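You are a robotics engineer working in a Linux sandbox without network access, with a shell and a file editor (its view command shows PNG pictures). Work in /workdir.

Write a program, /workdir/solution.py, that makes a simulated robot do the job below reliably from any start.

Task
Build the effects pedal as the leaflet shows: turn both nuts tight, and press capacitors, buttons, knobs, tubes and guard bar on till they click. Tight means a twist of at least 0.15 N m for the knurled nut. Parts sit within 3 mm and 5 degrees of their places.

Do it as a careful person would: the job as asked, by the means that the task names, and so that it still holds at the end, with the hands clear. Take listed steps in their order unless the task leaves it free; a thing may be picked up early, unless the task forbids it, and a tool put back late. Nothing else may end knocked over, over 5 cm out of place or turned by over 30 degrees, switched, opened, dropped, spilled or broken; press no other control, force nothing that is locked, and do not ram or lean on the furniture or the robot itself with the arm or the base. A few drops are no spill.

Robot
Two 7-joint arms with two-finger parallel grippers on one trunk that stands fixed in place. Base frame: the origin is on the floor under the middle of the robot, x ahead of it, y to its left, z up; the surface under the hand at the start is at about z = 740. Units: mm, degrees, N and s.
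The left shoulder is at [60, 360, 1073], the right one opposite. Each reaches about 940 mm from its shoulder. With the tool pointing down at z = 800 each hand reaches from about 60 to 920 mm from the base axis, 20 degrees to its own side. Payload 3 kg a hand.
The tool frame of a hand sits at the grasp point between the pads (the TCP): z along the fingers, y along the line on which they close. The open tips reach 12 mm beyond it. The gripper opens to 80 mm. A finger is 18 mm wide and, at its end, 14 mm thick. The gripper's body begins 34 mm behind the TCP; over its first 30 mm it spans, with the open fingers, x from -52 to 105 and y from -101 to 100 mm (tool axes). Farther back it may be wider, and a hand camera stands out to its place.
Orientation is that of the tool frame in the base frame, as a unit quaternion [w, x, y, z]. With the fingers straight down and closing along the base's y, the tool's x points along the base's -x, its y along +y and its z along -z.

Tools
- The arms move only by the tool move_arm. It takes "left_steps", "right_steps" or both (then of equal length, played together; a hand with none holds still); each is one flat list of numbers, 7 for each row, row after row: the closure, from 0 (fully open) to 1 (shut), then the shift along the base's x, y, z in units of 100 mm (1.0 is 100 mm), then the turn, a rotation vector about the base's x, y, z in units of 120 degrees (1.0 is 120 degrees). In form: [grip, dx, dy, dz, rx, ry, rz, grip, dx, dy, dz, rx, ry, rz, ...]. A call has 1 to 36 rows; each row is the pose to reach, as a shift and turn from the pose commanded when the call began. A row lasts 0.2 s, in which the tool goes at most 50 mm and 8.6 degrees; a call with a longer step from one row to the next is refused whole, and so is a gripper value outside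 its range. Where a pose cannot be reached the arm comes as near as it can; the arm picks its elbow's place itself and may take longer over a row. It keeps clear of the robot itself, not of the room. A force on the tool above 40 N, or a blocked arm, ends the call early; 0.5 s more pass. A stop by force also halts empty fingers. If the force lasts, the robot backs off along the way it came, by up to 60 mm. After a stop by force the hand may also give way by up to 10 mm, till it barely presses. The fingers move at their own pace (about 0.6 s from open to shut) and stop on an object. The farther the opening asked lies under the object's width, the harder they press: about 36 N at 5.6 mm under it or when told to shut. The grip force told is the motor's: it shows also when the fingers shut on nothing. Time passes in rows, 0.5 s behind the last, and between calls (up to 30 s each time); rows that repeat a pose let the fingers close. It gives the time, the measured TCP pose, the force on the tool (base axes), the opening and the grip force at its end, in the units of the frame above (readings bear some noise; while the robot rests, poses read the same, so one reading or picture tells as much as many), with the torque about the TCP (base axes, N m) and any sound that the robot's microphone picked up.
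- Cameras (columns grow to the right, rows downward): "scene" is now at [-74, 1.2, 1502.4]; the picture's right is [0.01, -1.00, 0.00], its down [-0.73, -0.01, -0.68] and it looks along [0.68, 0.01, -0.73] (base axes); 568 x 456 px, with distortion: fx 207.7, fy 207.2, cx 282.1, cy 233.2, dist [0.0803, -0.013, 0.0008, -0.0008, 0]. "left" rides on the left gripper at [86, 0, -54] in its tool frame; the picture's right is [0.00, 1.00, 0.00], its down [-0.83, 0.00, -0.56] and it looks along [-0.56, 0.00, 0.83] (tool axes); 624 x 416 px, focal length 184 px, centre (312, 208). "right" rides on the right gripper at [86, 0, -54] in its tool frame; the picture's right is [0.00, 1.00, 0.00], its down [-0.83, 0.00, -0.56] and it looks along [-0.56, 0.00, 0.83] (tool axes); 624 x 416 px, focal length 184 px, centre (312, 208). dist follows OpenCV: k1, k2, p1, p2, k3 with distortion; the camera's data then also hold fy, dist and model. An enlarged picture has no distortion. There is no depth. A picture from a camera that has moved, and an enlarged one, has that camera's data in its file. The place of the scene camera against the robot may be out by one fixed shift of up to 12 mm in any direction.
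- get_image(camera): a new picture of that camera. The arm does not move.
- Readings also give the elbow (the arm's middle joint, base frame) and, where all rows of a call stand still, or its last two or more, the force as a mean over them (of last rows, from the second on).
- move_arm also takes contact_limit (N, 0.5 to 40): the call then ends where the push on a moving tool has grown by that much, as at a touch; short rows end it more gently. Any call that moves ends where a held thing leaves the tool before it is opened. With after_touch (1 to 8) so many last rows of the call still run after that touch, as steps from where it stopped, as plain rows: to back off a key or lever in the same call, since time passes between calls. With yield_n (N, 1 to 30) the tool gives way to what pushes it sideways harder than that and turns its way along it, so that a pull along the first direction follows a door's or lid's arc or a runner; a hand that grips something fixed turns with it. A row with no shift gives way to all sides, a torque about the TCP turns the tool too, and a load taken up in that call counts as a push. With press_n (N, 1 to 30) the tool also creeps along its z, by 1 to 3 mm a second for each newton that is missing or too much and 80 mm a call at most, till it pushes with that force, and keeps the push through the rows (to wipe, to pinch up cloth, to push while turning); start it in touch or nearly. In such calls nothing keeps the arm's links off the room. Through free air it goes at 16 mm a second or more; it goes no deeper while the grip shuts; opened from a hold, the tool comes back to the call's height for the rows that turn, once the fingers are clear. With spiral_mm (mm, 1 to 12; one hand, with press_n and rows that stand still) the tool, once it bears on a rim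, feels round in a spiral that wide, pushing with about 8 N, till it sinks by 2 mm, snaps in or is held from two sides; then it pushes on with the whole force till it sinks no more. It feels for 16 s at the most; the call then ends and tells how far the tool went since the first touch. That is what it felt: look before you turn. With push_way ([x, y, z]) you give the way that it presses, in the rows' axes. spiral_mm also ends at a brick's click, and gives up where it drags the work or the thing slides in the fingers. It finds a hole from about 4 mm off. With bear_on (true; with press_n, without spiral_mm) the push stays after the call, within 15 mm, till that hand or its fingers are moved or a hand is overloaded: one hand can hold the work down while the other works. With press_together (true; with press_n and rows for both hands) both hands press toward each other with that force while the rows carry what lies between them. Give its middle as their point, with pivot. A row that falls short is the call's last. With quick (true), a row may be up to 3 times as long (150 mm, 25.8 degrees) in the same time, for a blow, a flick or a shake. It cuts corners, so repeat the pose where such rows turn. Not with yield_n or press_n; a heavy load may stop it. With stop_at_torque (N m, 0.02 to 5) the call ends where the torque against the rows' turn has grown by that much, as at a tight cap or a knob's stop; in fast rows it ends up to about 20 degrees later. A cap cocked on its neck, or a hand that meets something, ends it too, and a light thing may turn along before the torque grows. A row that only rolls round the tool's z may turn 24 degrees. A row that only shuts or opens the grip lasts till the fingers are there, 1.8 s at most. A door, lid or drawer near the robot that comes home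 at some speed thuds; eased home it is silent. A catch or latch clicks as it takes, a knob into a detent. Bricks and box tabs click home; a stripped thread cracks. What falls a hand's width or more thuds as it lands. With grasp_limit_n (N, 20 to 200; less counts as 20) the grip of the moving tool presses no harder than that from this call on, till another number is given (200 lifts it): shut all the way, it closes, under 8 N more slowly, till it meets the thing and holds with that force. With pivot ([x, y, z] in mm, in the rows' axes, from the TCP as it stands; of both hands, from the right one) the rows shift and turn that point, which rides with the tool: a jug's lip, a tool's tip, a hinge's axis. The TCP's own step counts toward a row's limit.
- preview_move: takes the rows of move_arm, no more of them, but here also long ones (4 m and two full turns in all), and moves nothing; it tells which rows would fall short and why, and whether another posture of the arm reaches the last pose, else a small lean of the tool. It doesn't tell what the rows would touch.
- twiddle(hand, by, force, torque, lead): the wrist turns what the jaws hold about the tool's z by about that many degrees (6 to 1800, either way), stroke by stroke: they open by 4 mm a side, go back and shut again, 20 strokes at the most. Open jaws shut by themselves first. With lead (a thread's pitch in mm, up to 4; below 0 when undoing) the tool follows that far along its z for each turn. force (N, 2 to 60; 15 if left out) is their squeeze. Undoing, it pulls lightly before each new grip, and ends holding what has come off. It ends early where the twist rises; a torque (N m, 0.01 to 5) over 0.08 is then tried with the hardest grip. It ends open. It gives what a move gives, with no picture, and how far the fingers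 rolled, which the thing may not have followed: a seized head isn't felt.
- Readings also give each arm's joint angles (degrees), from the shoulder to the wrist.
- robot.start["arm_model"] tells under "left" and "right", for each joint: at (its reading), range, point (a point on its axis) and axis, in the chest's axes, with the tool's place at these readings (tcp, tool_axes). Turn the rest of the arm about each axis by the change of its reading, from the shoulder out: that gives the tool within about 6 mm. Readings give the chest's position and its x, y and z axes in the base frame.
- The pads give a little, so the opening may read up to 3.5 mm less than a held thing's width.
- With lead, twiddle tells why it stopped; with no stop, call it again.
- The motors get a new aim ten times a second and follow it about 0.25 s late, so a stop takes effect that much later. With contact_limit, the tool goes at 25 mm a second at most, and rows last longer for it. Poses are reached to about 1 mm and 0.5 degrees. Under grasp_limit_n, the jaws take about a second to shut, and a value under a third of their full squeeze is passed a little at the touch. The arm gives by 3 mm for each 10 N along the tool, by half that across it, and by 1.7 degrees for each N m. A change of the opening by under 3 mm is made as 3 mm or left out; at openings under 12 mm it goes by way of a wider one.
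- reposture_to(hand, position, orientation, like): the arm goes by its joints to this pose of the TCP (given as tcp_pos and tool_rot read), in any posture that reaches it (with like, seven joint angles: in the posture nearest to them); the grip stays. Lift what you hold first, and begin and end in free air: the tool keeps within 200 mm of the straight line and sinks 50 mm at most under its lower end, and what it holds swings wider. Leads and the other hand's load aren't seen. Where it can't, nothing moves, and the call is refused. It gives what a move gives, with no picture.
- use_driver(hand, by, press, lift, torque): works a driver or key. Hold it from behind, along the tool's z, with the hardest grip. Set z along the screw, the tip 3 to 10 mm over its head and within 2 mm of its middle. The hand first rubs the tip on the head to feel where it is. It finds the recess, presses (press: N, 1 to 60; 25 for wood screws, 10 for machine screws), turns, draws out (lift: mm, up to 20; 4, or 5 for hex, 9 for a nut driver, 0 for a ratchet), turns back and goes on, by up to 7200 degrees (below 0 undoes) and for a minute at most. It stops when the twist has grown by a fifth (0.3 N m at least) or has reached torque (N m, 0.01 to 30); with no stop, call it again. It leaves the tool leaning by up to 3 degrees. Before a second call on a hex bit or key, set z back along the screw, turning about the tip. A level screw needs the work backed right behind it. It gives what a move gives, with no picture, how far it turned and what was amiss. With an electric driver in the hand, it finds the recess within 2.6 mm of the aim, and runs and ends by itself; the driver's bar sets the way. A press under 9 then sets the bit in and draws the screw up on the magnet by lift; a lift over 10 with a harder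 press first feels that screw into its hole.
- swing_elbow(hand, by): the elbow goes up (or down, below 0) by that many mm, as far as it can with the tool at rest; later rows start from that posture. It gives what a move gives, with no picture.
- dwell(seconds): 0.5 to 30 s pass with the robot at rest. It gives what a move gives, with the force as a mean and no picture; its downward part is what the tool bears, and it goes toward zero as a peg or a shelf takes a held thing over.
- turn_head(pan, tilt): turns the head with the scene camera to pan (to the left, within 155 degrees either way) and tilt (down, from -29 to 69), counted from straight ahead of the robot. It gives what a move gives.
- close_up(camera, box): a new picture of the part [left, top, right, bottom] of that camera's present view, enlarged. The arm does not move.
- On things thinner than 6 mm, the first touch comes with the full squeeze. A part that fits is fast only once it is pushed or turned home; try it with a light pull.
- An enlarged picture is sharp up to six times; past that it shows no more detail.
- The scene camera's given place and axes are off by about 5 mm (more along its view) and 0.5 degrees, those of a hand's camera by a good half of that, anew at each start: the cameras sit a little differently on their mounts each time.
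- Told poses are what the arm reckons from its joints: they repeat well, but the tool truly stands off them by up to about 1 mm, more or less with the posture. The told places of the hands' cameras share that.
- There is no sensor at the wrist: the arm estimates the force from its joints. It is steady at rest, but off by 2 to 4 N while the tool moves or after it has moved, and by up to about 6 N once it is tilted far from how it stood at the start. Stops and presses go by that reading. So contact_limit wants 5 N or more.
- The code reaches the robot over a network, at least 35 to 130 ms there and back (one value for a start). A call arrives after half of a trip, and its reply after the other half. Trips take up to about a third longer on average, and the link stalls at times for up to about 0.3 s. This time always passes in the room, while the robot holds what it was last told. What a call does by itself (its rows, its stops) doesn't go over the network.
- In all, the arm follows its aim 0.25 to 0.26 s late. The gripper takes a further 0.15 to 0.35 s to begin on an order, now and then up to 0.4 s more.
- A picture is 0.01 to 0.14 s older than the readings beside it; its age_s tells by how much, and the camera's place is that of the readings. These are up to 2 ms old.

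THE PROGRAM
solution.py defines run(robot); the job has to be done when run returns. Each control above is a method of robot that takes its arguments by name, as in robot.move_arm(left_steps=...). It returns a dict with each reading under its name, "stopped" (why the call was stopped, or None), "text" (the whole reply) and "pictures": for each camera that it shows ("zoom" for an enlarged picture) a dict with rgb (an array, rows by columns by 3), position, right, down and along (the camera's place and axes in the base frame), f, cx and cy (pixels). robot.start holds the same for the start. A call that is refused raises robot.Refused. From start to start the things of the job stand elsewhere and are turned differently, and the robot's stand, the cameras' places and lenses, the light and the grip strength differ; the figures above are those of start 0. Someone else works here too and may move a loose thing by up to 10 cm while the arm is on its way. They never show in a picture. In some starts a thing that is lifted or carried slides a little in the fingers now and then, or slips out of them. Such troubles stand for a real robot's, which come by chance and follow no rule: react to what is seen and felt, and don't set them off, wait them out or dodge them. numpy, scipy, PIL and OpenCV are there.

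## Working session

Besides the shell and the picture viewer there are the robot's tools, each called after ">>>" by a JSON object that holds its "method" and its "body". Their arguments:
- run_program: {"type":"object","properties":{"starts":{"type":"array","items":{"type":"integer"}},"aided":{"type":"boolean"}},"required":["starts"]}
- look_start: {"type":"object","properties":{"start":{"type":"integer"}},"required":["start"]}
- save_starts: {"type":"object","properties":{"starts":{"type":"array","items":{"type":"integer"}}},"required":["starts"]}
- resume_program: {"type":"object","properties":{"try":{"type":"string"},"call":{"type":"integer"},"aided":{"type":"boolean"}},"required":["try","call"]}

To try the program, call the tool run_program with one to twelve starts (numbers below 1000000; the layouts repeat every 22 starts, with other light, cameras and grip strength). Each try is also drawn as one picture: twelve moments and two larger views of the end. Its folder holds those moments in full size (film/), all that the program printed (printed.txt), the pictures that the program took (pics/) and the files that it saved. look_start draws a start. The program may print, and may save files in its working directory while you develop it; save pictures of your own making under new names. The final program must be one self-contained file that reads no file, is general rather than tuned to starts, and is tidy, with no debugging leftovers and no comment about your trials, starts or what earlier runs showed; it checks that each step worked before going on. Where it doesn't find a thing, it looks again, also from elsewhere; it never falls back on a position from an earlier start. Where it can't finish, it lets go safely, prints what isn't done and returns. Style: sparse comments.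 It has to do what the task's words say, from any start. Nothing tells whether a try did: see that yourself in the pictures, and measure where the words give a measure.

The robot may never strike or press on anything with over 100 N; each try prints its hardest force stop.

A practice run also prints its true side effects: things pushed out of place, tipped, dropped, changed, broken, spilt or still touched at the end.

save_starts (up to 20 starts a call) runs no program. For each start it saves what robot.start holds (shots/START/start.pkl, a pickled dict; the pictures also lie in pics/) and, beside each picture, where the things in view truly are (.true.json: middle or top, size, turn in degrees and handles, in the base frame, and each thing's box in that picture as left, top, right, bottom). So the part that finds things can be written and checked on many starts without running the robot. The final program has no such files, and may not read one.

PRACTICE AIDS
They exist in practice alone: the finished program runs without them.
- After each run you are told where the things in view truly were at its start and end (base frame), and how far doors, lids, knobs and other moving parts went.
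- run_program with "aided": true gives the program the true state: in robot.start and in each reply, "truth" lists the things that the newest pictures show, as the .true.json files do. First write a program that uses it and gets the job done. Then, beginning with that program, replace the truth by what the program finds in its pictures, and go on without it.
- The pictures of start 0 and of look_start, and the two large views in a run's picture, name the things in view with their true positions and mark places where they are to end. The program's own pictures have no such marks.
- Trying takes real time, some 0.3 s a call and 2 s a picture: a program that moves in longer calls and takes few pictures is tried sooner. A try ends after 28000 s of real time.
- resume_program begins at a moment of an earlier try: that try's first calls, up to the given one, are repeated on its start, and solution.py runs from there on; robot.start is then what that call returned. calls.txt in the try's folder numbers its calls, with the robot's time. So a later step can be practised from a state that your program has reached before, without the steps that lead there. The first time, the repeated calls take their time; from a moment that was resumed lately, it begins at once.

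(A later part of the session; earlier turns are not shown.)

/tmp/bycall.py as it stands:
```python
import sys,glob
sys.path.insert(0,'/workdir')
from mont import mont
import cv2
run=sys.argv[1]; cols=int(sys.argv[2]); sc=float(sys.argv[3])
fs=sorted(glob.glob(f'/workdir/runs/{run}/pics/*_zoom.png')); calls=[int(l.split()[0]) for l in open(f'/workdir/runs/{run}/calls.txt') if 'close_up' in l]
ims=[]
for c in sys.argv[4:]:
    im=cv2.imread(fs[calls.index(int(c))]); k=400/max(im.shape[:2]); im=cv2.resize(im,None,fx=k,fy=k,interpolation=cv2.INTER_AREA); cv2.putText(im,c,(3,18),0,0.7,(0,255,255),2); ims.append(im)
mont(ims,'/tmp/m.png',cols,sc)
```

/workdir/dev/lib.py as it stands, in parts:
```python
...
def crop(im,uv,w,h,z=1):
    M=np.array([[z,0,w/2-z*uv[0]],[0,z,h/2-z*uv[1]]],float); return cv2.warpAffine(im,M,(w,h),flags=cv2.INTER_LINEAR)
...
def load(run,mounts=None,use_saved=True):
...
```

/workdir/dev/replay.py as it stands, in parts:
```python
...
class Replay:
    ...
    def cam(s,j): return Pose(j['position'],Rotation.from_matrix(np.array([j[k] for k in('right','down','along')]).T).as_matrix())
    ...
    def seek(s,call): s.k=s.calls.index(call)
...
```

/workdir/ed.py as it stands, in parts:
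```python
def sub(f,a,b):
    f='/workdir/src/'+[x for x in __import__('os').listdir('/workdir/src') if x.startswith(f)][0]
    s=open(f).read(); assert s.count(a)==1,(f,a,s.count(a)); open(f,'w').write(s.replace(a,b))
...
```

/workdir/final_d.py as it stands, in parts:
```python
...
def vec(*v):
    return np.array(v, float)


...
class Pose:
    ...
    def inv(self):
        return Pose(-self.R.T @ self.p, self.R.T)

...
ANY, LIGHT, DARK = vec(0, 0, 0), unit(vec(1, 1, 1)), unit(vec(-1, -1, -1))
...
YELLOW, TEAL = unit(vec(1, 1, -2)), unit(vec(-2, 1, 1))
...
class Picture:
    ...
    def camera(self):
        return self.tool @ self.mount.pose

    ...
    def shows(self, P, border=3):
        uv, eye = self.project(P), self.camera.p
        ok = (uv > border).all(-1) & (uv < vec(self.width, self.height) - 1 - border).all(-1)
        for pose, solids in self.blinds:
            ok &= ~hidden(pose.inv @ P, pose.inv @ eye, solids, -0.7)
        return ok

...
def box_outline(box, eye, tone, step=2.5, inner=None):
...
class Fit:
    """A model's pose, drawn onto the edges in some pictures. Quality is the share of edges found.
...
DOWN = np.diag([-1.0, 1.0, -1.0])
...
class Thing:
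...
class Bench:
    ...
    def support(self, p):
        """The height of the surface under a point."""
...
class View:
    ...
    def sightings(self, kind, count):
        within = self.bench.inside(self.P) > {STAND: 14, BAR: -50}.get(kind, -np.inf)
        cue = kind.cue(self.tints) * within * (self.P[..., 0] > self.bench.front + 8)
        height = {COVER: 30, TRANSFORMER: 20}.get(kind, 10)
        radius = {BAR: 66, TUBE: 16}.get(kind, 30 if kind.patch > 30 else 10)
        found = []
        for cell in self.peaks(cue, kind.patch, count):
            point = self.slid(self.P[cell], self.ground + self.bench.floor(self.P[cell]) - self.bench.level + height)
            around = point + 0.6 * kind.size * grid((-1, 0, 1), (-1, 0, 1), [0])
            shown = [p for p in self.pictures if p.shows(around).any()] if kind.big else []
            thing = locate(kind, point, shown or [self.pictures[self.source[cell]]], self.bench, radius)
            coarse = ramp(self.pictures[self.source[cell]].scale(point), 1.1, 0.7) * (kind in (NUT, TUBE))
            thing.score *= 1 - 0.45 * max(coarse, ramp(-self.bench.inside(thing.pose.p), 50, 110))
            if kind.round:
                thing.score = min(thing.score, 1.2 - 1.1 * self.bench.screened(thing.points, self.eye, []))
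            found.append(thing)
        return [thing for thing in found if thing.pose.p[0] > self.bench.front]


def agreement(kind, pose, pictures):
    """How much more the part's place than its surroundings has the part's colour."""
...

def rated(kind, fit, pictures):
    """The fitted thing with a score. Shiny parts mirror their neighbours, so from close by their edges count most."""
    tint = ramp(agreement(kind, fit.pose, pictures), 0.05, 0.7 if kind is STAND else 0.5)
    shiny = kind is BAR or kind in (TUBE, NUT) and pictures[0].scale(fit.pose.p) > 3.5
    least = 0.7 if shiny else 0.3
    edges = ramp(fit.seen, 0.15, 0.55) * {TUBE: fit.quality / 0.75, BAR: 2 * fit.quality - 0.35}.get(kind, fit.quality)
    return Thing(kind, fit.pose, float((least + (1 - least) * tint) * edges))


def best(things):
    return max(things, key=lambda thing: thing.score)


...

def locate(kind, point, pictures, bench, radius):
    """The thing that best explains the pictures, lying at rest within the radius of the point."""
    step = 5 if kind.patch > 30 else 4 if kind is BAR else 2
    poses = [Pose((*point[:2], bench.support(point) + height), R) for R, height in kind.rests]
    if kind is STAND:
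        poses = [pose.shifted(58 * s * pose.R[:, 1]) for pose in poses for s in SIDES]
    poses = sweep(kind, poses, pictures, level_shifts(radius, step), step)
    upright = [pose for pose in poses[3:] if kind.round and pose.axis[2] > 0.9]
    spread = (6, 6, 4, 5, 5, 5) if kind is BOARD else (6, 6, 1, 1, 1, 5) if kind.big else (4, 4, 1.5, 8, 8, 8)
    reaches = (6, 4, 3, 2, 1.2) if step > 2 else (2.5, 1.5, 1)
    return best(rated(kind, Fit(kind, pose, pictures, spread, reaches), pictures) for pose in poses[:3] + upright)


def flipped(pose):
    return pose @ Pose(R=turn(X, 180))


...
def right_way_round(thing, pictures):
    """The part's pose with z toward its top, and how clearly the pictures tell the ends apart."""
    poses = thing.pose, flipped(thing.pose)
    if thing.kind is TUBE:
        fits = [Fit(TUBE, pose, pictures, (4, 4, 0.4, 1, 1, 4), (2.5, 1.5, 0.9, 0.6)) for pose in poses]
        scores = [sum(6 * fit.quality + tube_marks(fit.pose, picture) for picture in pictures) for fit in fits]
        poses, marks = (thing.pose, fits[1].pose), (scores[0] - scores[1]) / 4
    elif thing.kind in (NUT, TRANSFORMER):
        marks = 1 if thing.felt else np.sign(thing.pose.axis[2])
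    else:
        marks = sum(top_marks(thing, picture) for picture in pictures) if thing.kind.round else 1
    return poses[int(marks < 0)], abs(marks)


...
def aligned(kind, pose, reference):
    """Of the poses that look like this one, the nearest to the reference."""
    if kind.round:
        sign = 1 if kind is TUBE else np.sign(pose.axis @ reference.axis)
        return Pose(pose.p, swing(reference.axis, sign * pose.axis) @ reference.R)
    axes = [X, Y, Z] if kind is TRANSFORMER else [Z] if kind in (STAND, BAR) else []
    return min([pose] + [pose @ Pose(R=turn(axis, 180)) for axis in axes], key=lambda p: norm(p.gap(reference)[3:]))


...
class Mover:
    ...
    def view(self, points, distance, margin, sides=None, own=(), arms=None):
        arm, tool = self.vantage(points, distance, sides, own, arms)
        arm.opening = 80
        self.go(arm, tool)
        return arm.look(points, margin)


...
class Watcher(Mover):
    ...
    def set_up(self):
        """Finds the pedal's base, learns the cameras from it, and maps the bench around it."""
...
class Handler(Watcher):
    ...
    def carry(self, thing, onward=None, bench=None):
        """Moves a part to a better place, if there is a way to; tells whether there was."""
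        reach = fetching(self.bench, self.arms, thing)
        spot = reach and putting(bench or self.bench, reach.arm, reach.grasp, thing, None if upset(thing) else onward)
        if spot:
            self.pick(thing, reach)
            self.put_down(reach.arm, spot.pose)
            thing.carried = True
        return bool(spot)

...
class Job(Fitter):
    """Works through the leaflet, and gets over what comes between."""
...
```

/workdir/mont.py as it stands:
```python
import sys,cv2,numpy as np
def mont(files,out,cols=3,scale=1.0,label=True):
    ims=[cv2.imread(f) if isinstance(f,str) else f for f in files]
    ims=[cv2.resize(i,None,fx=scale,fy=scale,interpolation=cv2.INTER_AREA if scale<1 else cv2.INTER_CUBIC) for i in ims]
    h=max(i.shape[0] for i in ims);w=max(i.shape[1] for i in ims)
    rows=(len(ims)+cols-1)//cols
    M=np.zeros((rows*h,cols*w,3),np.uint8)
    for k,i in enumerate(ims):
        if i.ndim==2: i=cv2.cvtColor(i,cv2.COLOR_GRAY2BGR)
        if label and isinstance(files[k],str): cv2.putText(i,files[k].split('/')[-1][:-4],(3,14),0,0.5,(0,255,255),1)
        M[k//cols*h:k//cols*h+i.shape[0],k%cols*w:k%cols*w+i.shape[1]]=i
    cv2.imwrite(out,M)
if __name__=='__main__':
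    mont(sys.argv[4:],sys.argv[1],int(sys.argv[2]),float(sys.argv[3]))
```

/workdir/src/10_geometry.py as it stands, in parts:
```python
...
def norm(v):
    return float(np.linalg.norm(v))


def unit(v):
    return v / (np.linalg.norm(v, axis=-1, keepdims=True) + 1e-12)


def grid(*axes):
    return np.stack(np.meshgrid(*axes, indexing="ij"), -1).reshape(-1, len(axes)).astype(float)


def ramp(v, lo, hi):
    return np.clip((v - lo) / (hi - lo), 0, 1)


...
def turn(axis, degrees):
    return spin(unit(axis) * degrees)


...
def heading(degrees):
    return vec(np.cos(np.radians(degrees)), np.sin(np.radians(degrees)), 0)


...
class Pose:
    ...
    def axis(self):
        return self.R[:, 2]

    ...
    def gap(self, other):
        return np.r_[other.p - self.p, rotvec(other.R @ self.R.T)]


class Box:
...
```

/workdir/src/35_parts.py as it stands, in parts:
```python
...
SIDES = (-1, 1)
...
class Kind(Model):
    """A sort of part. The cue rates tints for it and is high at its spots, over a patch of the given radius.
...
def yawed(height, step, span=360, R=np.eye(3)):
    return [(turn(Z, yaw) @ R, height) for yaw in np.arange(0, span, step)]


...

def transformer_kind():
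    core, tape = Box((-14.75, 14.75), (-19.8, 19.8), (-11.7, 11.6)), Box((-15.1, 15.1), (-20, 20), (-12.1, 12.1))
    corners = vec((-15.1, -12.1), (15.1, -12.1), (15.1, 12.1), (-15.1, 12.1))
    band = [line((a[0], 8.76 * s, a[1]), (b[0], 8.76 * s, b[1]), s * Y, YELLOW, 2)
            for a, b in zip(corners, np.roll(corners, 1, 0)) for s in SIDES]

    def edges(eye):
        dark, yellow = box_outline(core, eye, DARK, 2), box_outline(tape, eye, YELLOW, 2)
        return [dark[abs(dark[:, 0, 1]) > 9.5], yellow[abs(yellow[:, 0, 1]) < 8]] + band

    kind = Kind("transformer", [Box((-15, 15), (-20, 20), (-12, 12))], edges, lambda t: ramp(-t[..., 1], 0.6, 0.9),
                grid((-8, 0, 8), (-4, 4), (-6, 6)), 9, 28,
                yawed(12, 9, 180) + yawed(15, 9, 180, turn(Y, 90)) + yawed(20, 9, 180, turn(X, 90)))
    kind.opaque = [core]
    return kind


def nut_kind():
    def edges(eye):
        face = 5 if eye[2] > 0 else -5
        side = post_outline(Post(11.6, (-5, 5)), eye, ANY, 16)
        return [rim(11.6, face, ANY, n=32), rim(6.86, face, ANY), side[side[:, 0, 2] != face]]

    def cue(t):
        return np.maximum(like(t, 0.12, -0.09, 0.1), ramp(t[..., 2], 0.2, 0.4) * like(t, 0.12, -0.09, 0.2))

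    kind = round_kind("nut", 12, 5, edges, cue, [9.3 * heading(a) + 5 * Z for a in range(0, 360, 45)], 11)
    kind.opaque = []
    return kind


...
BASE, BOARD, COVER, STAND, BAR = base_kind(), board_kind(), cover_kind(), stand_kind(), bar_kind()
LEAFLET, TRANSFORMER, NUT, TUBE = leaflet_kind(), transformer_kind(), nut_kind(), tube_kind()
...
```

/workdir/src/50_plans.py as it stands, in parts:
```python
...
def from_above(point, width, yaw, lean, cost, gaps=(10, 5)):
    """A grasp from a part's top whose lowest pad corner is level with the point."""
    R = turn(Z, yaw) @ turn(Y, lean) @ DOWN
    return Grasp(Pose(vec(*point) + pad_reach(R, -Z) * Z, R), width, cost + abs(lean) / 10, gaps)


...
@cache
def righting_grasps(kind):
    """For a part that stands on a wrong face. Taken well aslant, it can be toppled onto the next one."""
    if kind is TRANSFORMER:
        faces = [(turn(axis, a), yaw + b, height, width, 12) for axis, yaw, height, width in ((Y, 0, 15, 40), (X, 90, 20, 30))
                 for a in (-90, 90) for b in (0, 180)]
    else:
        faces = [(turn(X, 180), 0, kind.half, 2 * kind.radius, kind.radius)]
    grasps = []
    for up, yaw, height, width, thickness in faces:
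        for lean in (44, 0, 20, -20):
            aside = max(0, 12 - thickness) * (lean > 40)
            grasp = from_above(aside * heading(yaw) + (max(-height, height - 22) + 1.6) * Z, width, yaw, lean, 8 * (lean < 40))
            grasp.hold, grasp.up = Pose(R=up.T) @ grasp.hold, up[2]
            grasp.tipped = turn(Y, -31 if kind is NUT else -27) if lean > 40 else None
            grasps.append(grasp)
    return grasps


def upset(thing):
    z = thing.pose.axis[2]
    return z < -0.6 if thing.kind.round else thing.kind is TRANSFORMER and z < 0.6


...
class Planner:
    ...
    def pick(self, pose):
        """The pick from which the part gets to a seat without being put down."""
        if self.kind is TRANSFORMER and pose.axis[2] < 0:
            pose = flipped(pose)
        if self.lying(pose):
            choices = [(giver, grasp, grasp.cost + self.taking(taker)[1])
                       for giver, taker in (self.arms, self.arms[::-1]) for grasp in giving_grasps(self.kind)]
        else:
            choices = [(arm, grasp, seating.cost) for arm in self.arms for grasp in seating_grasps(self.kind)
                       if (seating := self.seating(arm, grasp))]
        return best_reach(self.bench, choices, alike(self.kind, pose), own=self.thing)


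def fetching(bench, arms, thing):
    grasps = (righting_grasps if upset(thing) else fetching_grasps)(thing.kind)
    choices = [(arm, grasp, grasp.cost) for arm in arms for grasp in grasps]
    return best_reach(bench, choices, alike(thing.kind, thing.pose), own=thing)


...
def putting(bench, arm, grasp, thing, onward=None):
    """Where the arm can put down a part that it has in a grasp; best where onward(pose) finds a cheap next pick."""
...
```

```bash
cd /workdir/runs && r=037_start137; awk '$1>=60 && $1<=330 && $4=="close_up" {printf "%s ", $1}' $r/calls.txt; echo
```

```text
61 62 64 65 72 75 77 87 90 91 92 93 96 97 98 99 101 103 114 117 118 119 120 123 124 125 126 129 130 131 132 135 136 137 138 140 143 146 148 152 153 154 155 158 159 160 161 164 165 166 167 170 171 172 173 175 177 180 181 182 183 186 187 188 189 192 193 194 195 198 199 200 201 203 206 209 211 215 216 217 218 221 222 223 224 227 228 229 230 233 234 235 236 238 240 243 244 245 246 249 250 251 252 255 256 257 258 261 262 263 264 266 269 272 274 278 279 280 281 284 285 286 287 290 291 292 293 296 297 298 299 302 304 306 307 308 309 312 313 314 315 318 319 320 321 324 325 326 327 329 
```

View /workdir/runs/037_start137/film.png

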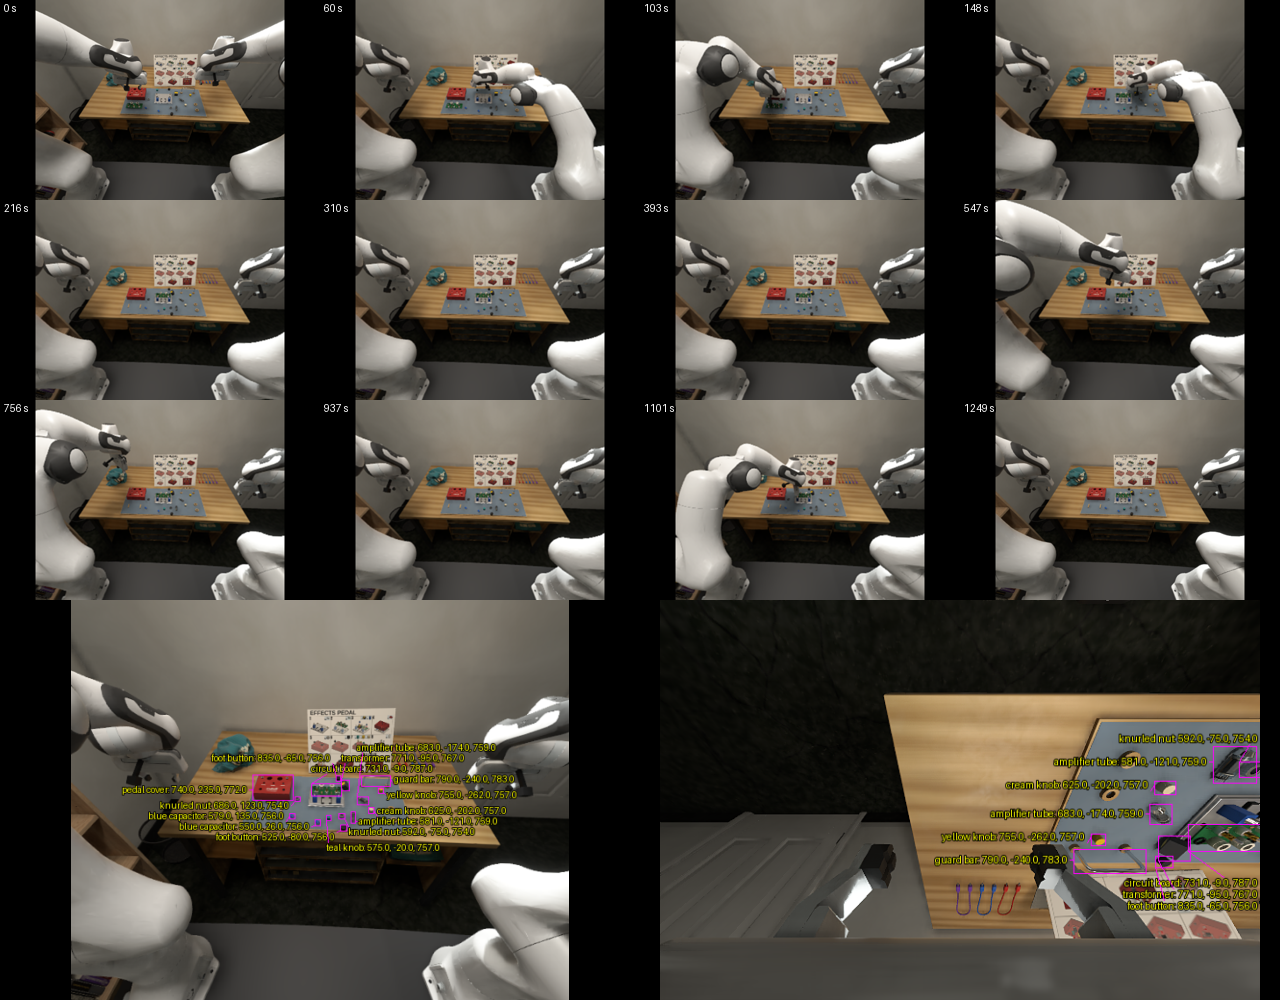

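```bash
cd /workdir && python /tmp/bycall.py 037_start137 4 1 75 77 87 101 103 114 125 131 137 140 143 146 148 175 177 203 206 209 211 238
```

```text
(no output)
```

View /tmp/m.png

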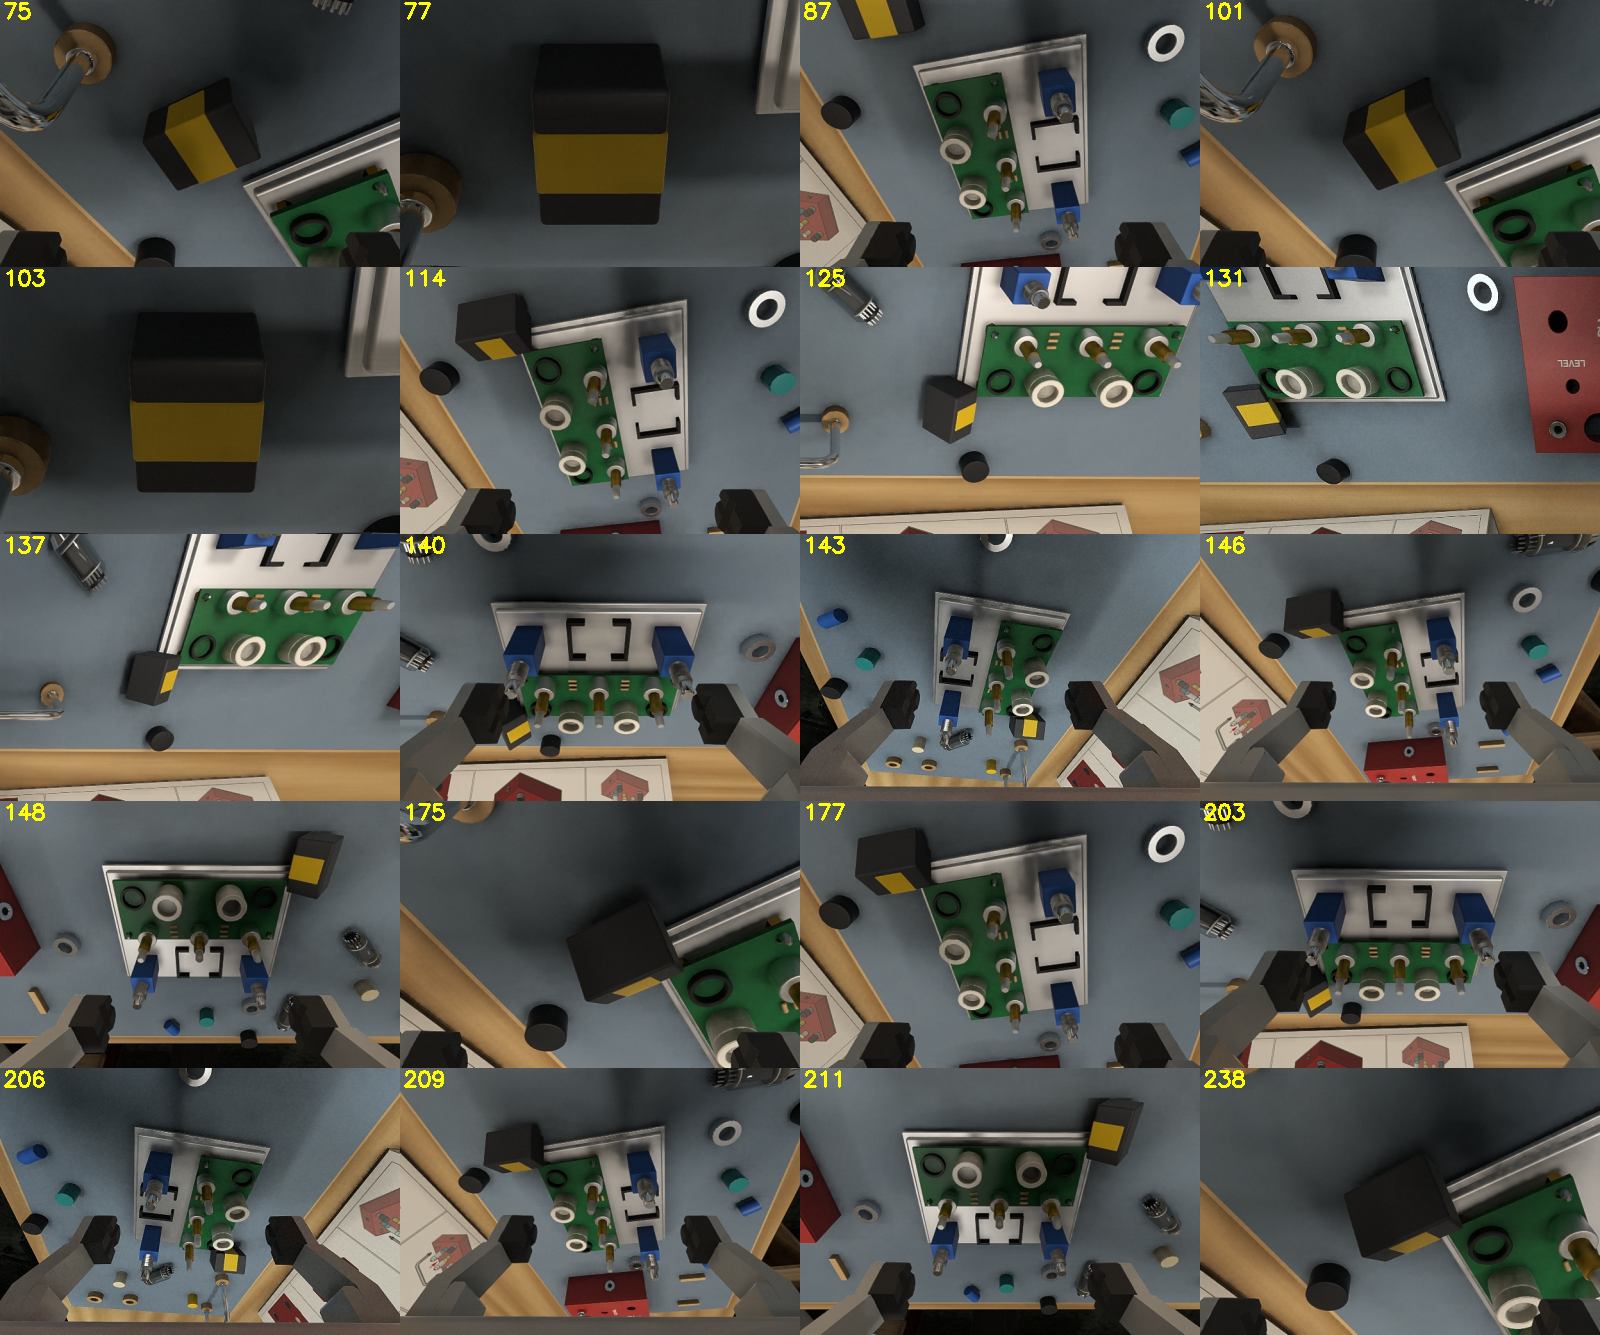

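```bash
cd /workdir/dev && cat > r9.py <<'E'
from replay import *
r=Replay('037_start137',137%22); lib.log=lambda *a:None; job=Job(r); job.set_up()
def pic(call):
    r.seek(call); j=json.load(open(r.fs[r.k][:-3]+'json')); c=r.cam(j)
    line=[l for l in open('/workdir/runs/037_start137/calls.txt') if l.startswith(f'{call} ')][0]
    name=j.get('camera') or j.get('of')
    return j,c
j,c=pic(175); print({k:v for k,v in j.items()})
P=vec(771,-95,767); ims=[]
for call in (114,125,131,137,143,146,148,175,75,101):
    j,c=pic(call); im=np.array(Image.open(r.fs[r.k]).convert('RGB'))
    q=P if call>105 else vec(767,-130,761)
    v=c.inv@q; uv=vec(j['cx'],j['cy'])+j['f']*v[:2]/v[2]; s=j['f']/v[2]
    g=(255*(im[...,::-1]/255.)**0.6).astype(np.uint8)
    o=crop(g,uv,400,400,4.5/s); cv2.putText(o,str(call),(3,18),0,0.7,(0,255,255),2); ims.append(o)
mont(ims,'/tmp/m.png',4,1)
E
python r9.py
```

```text
{'position': [733.6, -183.6, 888.4], 'right': [-0.8639, 0.5037, 0.004], 'down': [0.4173, 0.7112, 0.5658], 'along': [0.2822, 0.4904, -0.8246], 'f': 547.2, 'cx': 303.1, 'cy': 222.9, 'age_s': 0.118}
```

View /tmp/m.png

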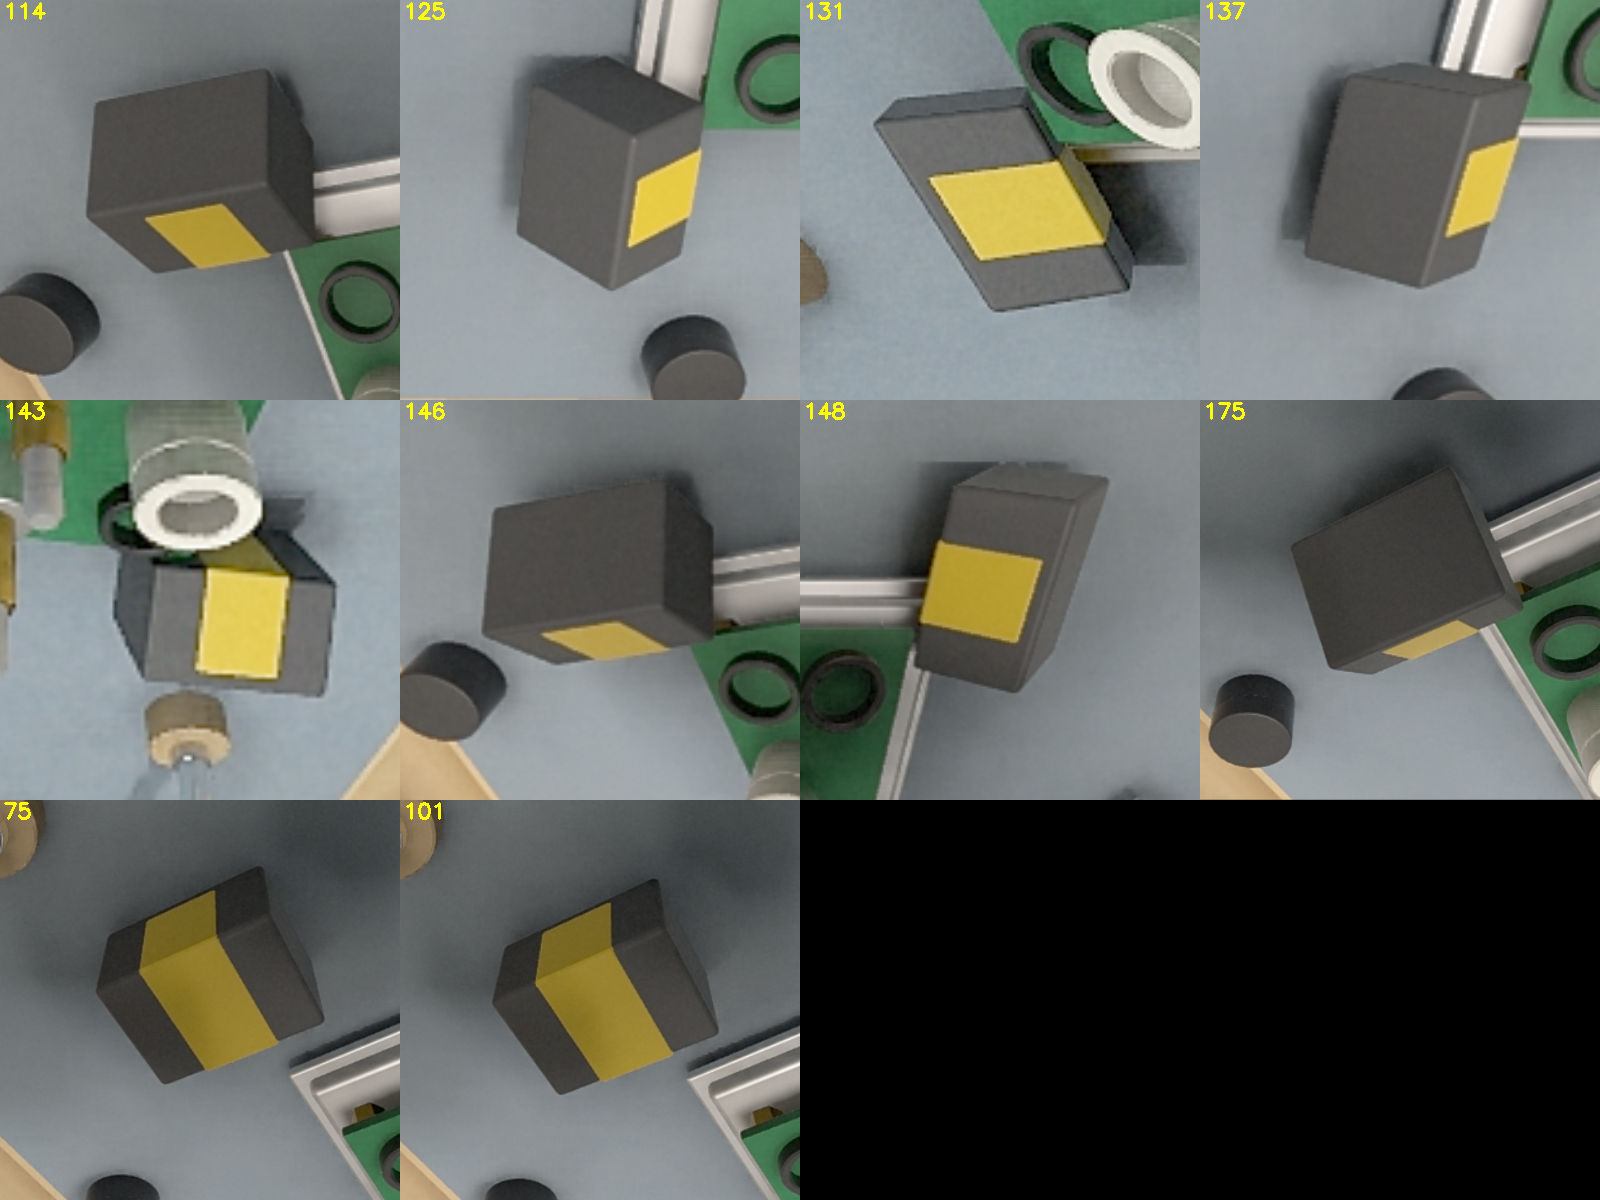

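```bash
cd /workdir && cp -r src src_bak_037 && cat > /tmp/e.py <<'E'
from ed import *
s=open('/workdir/src/35_parts.py').read()
a=s.index('def transformer_kind():'); b=s.index('def nut_kind():')
s=s[:a]+'''def transformer_kind():
    """A dark block. Yellow tape runs over its top and down two sides."""
    block = Box((-15, 15), (-20, 20), (-12, 12))
    core, tape = Box((-14.75, 14.75), (-19.8, 19.8), (-11.7, 11.6)), Box((-15.1, 15.1), (-20, 20), (-10, 12.1))
    corners = vec((-15.1, -10), (-15.1, 12.1), (15.1, 12.1), (15.1, -10))
    band = [line((a[0], 8.76 * s, a[1]), (b[0], 8.76 * s, b[1]), s * Y, YELLOW, 2)
            for a, b in zip(corners, corners[1:]) for s in SIDES]
    band += [line((15.1 * s, -8, -10), (15.1 * s, 8, -10), -Z, YELLOW, 2) for s in SIDES]

    def edges(eye):
        dark, yellow = box_outline(core, eye, DARK, 2), box_outline(tape, eye, YELLOW, 2)
        return [dark[~taped(dark[:, 0])], yellow[taped(yellow[:, 0])]] + band

    def attitudes(angles):
        return [rest for axis in (X, Y) for a in angles for R in [turn(axis, a)]
                for rest in yawed(abs(R[2]) @ block.hi, 12, 360, R)]

    spots = grid((-15, -8, 0, 8, 15), (-20, -14, -4, 4, 14, 20), (-12, -6, 0, 6, 12))
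    kind = Kind("transformer", [block], edges, lambda t: ramp(-t[..., 1], 0.6, 0.9), spots[(abs(spots) == block.hi).sum(1) == 1],
                9, 28, yawed(12, 9, 180) + yawed(12, 9, 180, turn(X, 180)) + attitudes([90]))
    kind.opaque, kind.leans = [core], attitudes((22, 45, 68, 112, 135, 158))
    return kind


def taped(P):
    return (abs(P[:, 1]) < 9) & (P[:, 2] > -9)


'''+s[b:]
open('/workdir/src/35_parts.py','w').write(s)
sub('40','''radius = {BAR: 66, TUBE: 16}.get(''','''radius = {BAR: 66, TUBE: 16, TRANSFORMER: 20}.get(''')
sub('40','''def rated(kind, fit, pictures):''','''def taping(pose, pictures):
    """How much more the transformer's tape than the rest of its faces is yellow; a middle value if no tape is in view."""
    spots = TRANSFORMER.spots
    normals, tape = np.trunc(spots / abs(spots).max(0)), taped(spots)
    weight = vec(*(ramp(normals @ unit(pose.inv @ p.camera.p), 0.15, 0.4) * p.shows(pose @ spots) for p in pictures))
    yellow = (weight * vec(*(TRANSFORMER.cue(p.tint(pose @ spots)) for p in pictures))).sum(0)
    weight = weight.sum(0)
    return (yellow[tape].sum() + 0.3) / (weight[tape].sum() + 1) - 2 * yellow[~tape].sum() / (weight[~tape].sum() + 1)


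def rated(kind, fit, pictures):''')
sub('40','''    tint = ramp(agreement(kind, fit.pose, pictures), 0.05, 0.7 if kind is STAND else 0.5)
''','''    match = taping(fit.pose, pictures) if kind is TRANSFORMER else agreement(kind, fit.pose, pictures)
    tint = ramp(match, 0.05, 0.7 if kind is STAND else 0.5)
''')
sub('40','''def locate(kind, point, pictures, bench, radius):
    """The thing that best explains the pictures, lying at rest within the radius of the point."""
    step = 5 if kind.patch > 30 else 4 if kind is BAR else 2
    poses = [Pose((*point[:2], bench.support(point) + height), R) for R, height in kind.rests]
''','''def locate(kind, point, pictures, bench, radius, leaning=False):
    """The thing that best explains the pictures, lying at rest within the radius of the point."""
    step = 5 if kind.patch > 30 else {BAR: 4, TRANSFORMER: 3}.get(kind, 2)
    poses = [Pose((*point[:2], bench.support(point) + height), R) for R, height in (kind.leans if leaning else kind.rests)]
''')
sub('40','''    return best(rated(kind, Fit(kind, pose, pictures, spread, reaches), pictures) for pose in poses[:3] + upright)
''','''    thing = best(rated(kind, Fit(kind, pose, pictures, spread, reaches), pictures) for pose in poses[:3] + upright)
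    if kind is TRANSFORMER and thing.score < 0.8 and not leaning:
        return best([thing, locate(kind, point, pictures, bench, radius, True)])
    return thing
''')
sub('40','''    elif thing.kind in (NUT, TRANSFORMER):
''','''    elif thing.kind is NUT:
''')
sub('40','''    axes = [X, Y, Z] if kind is TRANSFORMER else [Z] if kind in (STAND, BAR) else []
    return min([pose] + [pose @ Pose(R=turn(axis, 180)) for axis in axes], key=lambda p: norm(p.gap(reference)[3:]))
''','''    yaws = (0, 180) if kind in (TRANSFORMER, STAND, BAR) else [0]
    return min((pose @ Pose(R=turn(Z, yaw)) for yaw in yaws), key=lambda p: norm(p.gap(reference)[3:]))
''')
sub('50','''        if self.kind is TRANSFORMER and pose.axis[2] < 0:
            pose = flipped(pose)
''','')
s=open('/workdir/src/50_plans.py').read()
a=s.index('@cache\ndef righting_grasps'); b=s.index('def upset(')
s=s[:a]+'''@cache
def righting_grasps(kind):
    """For a part that stands on a wrong face. Taken well aslant, it can be toppled onto a better one."""
    half, ups, yaws, lifts = abs(kind.points).max(0), [turn(X, 180)], [0], [0]
    if kind is TRANSFORMER:
        ups, yaws, lifts = ups + [turn(X, 90), turn(Y, 90)], range(0, 360, 90), (0, 5, 10)
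    grasps = []
    for up in ups:
        for yaw, lean, lift in grid(yaws, (44, 0, 20, -20), lifts):
            thickness, across, height = abs(turn(Z, yaw) @ up) @ half
            point = max(0, 12 - thickness) * (lean > 40) * heading(yaw) + (max(-height, height - 22) + 1.6 + lift) * Z
            grasp = from_above(point, 2 * across, yaw, lean, 8 * (lean < 40) + lift / 3)
            grasp.hold, grasp.up = Pose(R=up.T) @ grasp.hold, up[2]
            grasp.tipped = turn(Y, -31 if kind is NUT else -27) if lean > 40 else None
            if lean < 40 or (grasp.tipped @ DOWN @ grasp.hold.R.T)[2, 2] > up[2, 2] + 0.5:
                grasps.append(grasp)
    return grasps


'''+s[b:]
open('/workdir/src/50_plans.py','w').write(s)
sub('70','''        spot = reach and putting(bench or self.bench, reach.arm, reach.grasp, thing, None if upset(thing) else onward)
''','''        if upset(thing):
            onward = None if thing.kind.round else lambda pose: fetching(self.bench, self.arms, Thing(thing.kind, pose))
        spot = reach and putting(bench or self.bench, reach.arm, reach.grasp, thing, onward)
''')
E
PYTHONPATH=/workdir python /tmp/e.py && python build.py && grep -n "flipped" src/*.py; sed -n 1,60p src/10_geometry.py
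```

```text
2633 lines
src/40_sight.py:219:def flipped(pose):
src/40_sight.py:286:    poses = thing.pose, flipped(thing.pose)
src/70_job.py:268:        nut.pose, nut.felt = flipped(nut.pose), True
"""Builds the effects pedal: finds the parts with the hand cameras, and fits them in the leaflet's order."""
from collections import Counter
from copy import copy
from functools import cache, cached_property

import cv2
import numpy as np
from scipy.spatial.transform import Rotation

X, Y, Z = np.eye(3)


def vec(*v):
    return np.array(v, float)


def norm(v):
    return float(np.linalg.norm(v))


def unit(v):
    return v / (np.linalg.norm(v, axis=-1, keepdims=True) + 1e-12)


def grid(*axes):
    return np.stack(np.meshgrid(*axes, indexing="ij"), -1).reshape(-1, len(axes)).astype(float)


def ramp(v, lo, hi):
    return np.clip((v - lo) / (hi - lo), 0, 1)


def spin(rotvec):
    return cv2.Rodrigues(np.radians(np.asarray(rotvec, float)))[0]


def turn(axis, degrees):
    return spin(unit(axis) * degrees)


def rotvec(R):
    return Rotation.from_matrix(R).as_rotvec(degrees=True)


def angle(a, b):
    return float(np.degrees(np.arccos(np.clip(unit(a) @ unit(b), -1, 1))))


def swing(a, b):
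    """The smallest rotation that takes direction a to direction b."""
    axis = np.cross(a, b)
    if norm(axis) < 1e-9:
        axis = np.cross(a, X if abs(a[0]) < 0.9 * norm(a) else Y)
    return turn(axis, angle(a, b))


def heading(degrees):
    return vec(np.cos(np.radians(degrees)), np.sin(np.radians(degrees)), 0)
```

```bash
cd /workdir; ls; wc -l src/*.py; diff -r src src_bak_037
```

```text
build.py
dev
ed.py
final_a.py
final_b.py
final_c.py
final_d.py
lg.py
mont.py
pics
runs
shots
sl.sh
solution.py
src
src_bak_012
src_bak_018
src_bak_019
src_bak_021
src_bak_023
src_bak_027
src_bak_030
src_bak_033
src_bak_035
src_bak_037
start0
tr.py
truth.py
x_cover.py
    36 src/05_dev.py
   168 src/10_geometry.py
   277 src/20_edges.py
   233 src/30_arms.py
   204 src/35_parts.py
   416 src/40_sight.py
   328 src/50_plans.py
   131 src/60_moves.py
   289 src/65_watch.py
   549 src/70_job.py
  2631 total
diff -r src/35_parts.py src_bak_037/35_parts.py
132,135c132,133
<     """A dark block. Yellow tape runs over its top and down two sides."""
<     block = Box((-15, 15), (-20, 20), (-12, 12))
<     core, tape = Box((-14.75, 14.75), (-19.8, 19.8), (-11.7, 11.6)), Box((-15.1, 15.1), (-20, 20), (-10, 12.1))
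<     corners = vec((-15.1, -10), (-15.1, 12.1), (15.1, 12.1), (15.1, -10))
---
>     core, tape = Box((-14.75, 14.75), (-19.8, 19.8), (-11.7, 11.6)), Box((-15.1, 15.1), (-20, 20), (-12.1, 12.1))
>     corners = vec((-15.1, -12.1), (15.1, -12.1), (15.1, 12.1), (-15.1, 12.1))
137,138c135
<             for a, b in zip(corners, corners[1:]) for s in SIDES]
<     band += [line((15.1 * s, -8, -10), (15.1 * s, 8, -10), -Z, YELLOW, 2) for s in SIDES]
---
>             for a, b in zip(corners, np.roll(corners, 1, 0)) for s in SIDES]
142c139
<         return [dark[~taped(dark[:, 0])], yellow[taped(yellow[:, 0])]] + band
---
>         return [dark[abs(dark[:, 0, 1]) > 9.5], yellow[abs(yellow[:, 0, 1]) < 8]] + band
144,151c141,144
<     def attitudes(angles):
<         return [rest for axis in (X, Y) for a in angles for R in [turn(axis, a)]
<                 for rest in yawed(abs(R[2]) @ block.hi, 12, 360, R)]
< 
<     spots = grid((-15, -8, 0, 8, 15), (-20, -14, -4, 4, 14, 20), (-12, -6, 0, 6, 12))
<     kind = Kind("transformer", [block], edges, lambda t: ramp(-t[..., 1], 0.6, 0.9), spots[(abs(spots) == block.hi).sum(1) == 1],
<                 9, 28, yawed(12, 9, 180) + yawed(12, 9, 180, turn(X, 180)) + attitudes([90]))
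<     kind.opaque, kind.leans = [core], attitudes((22, 45, 68, 112, 135, 158))
---
>     kind = Kind("transformer", [Box((-15, 15), (-20, 20), (-12, 12))], edges, lambda t: ramp(-t[..., 1], 0.6, 0.9),
>                 grid((-8, 0, 8), (-4, 4), (-6, 6)), 9, 28,
>                 yawed(12, 9, 180) + yawed(15, 9, 180, turn(Y, 90)) + yawed(20, 9, 180, turn(X, 90)))
>     kind.opaque = [core]
153,156d145
< 
< 
< def taped(P):
<     return (abs(P[:, 1]) < 9) & (P[:, 2] > -9)
diff -r src/40_sight.py src_bak_037/40_sight.py
143c143
<         radius = {BAR: 66, TUBE: 16, TRANSFORMER: 20}.get(kind, 30 if kind.patch > 30 else 10)
---
>         radius = {BAR: 66, TUBE: 16}.get(kind, 30 if kind.patch > 30 else 10)
175,184d174
< def taping(pose, pictures):
<     """How much more the transformer's tape than the rest of its faces is yellow; a middle value if no tape is in view."""
<     spots = TRANSFORMER.spots
<     normals, tape = np.trunc(spots / abs(spots).max(0)), taped(spots)
<     weight = vec(*(ramp(normals @ unit(pose.inv @ p.camera.p), 0.15, 0.4) * p.shows(pose @ spots) for p in pictures))
<     yellow = (weight * vec(*(TRANSFORMER.cue(p.tint(pose @ spots)) for p in pictures))).sum(0)
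<     weight = weight.sum(0)
<     return (yellow[tape].sum() + 0.3) / (weight[tape].sum() + 1) - 2 * yellow[~tape].sum() / (weight[~tape].sum() + 1)
< 
< 
187,188c177
<     match = taping(fit.pose, pictures) if kind is TRANSFORMER else agreement(kind, fit.pose, pictures)
<     tint = ramp(match, 0.05, 0.7 if kind is STAND else 0.5)
---
>     tint = ramp(agreement(kind, fit.pose, pictures), 0.05, 0.7 if kind is STAND else 0.5)
203c192
< def locate(kind, point, pictures, bench, radius, leaning=False):
---
> def locate(kind, point, pictures, bench, radius):
205,206c194,195
<     step = 5 if kind.patch > 30 else {BAR: 4, TRANSFORMER: 3}.get(kind, 2)
<     poses = [Pose((*point[:2], bench.support(point) + height), R) for R, height in (kind.leans if leaning else kind.rests)]
---
>     step = 5 if kind.patch > 30 else 4 if kind is BAR else 2
>     poses = [Pose((*point[:2], bench.support(point) + height), R) for R, height in kind.rests]
213,216c202
<     thing = best(rated(kind, Fit(kind, pose, pictures, spread, reaches), pictures) for pose in poses[:3] + upright)
<     if kind is TRANSFORMER and thing.score < 0.8 and not leaning:
<         return best([thing, locate(kind, point, pictures, bench, radius, True)])
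<     return thing
---
>     return best(rated(kind, Fit(kind, pose, pictures, spread, reaches), pictures) for pose in poses[:3] + upright)
291c277
<     elif thing.kind is NUT:
---
>     elif thing.kind in (NUT, TRANSFORMER):
321,322c307,308
<     yaws = (0, 180) if kind in (TRANSFORMER, STAND, BAR) else [0]
<     return min((pose @ Pose(R=turn(Z, yaw)) for yaw in yaws), key=lambda p: norm(p.gap(reference)[3:]))
---
>     axes = [X, Y, Z] if kind is TRANSFORMER else [Z] if kind in (STAND, BAR) else []
>     return min([pose] + [pose @ Pose(R=turn(axis, 180)) for axis in axes], key=lambda p: norm(p.gap(reference)[3:]))
diff -r src/50_plans.py src_bak_037/50_plans.py
167,168c167
<     """For a part that stands on a wrong face. Taken well aslant, it can be toppled onto a better one."""
<     half, ups, yaws, lifts = abs(kind.points).max(0), [turn(X, 180)], [0], [0]
---
>     """For a part that stands on a wrong face. Taken well aslant, it can be toppled onto the next one."""
170c169,172
<         ups, yaws, lifts = ups + [turn(X, 90), turn(Y, 90)], range(0, 360, 90), (0, 5, 10)
---
>         faces = [(turn(axis, a), yaw + b, height, width, 12) for axis, yaw, height, width in ((Y, 0, 15, 40), (X, 90, 20, 30))
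>                  for a in (-90, 90) for b in (0, 180)]
>     else:
>         faces = [(turn(X, 180), 0, kind.half, 2 * kind.radius, kind.radius)]
172,176c174,177
<     for up in ups:
<         for yaw, lean, lift in grid(yaws, (44, 0, 20, -20), lifts):
<             thickness, across, height = abs(turn(Z, yaw) @ up) @ half
<             point = max(0, 12 - thickness) * (lean > 40) * heading(yaw) + (max(-height, height - 22) + 1.6 + lift) * Z
<             grasp = from_above(point, 2 * across, yaw, lean, 8 * (lean < 40) + lift / 3)
---
>     for up, yaw, height, width, thickness in faces:
>         for lean in (44, 0, 20, -20):
>             aside = max(0, 12 - thickness) * (lean > 40)
>             grasp = from_above(aside * heading(yaw) + (max(-height, height - 22) + 1.6) * Z, width, yaw, lean, 8 * (lean < 40))
179,180c180
<             if lean < 40 or (grasp.tipped @ DOWN @ grasp.hold.R.T)[2, 2] > up[2, 2] + 0.5:
<                 grasps.append(grasp)
---
>             grasps.append(grasp)
278a279,280
>         if self.kind is TRANSFORMER and pose.axis[2] < 0:
>             pose = flipped(pose)
diff -r src/70_job.py src_bak_037/70_job.py
92,94c92
<         if upset(thing):
<             onward = None if thing.kind.round else lambda pose: fetching(self.bench, self.arms, Thing(thing.kind, pose))
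<         spot = reach and putting(bench or self.bench, reach.arm, reach.grasp, thing, onward)
---
>         spot = reach and putting(bench or self.bench, reach.arm, reach.grasp, thing, None if upset(thing) else onward)
```

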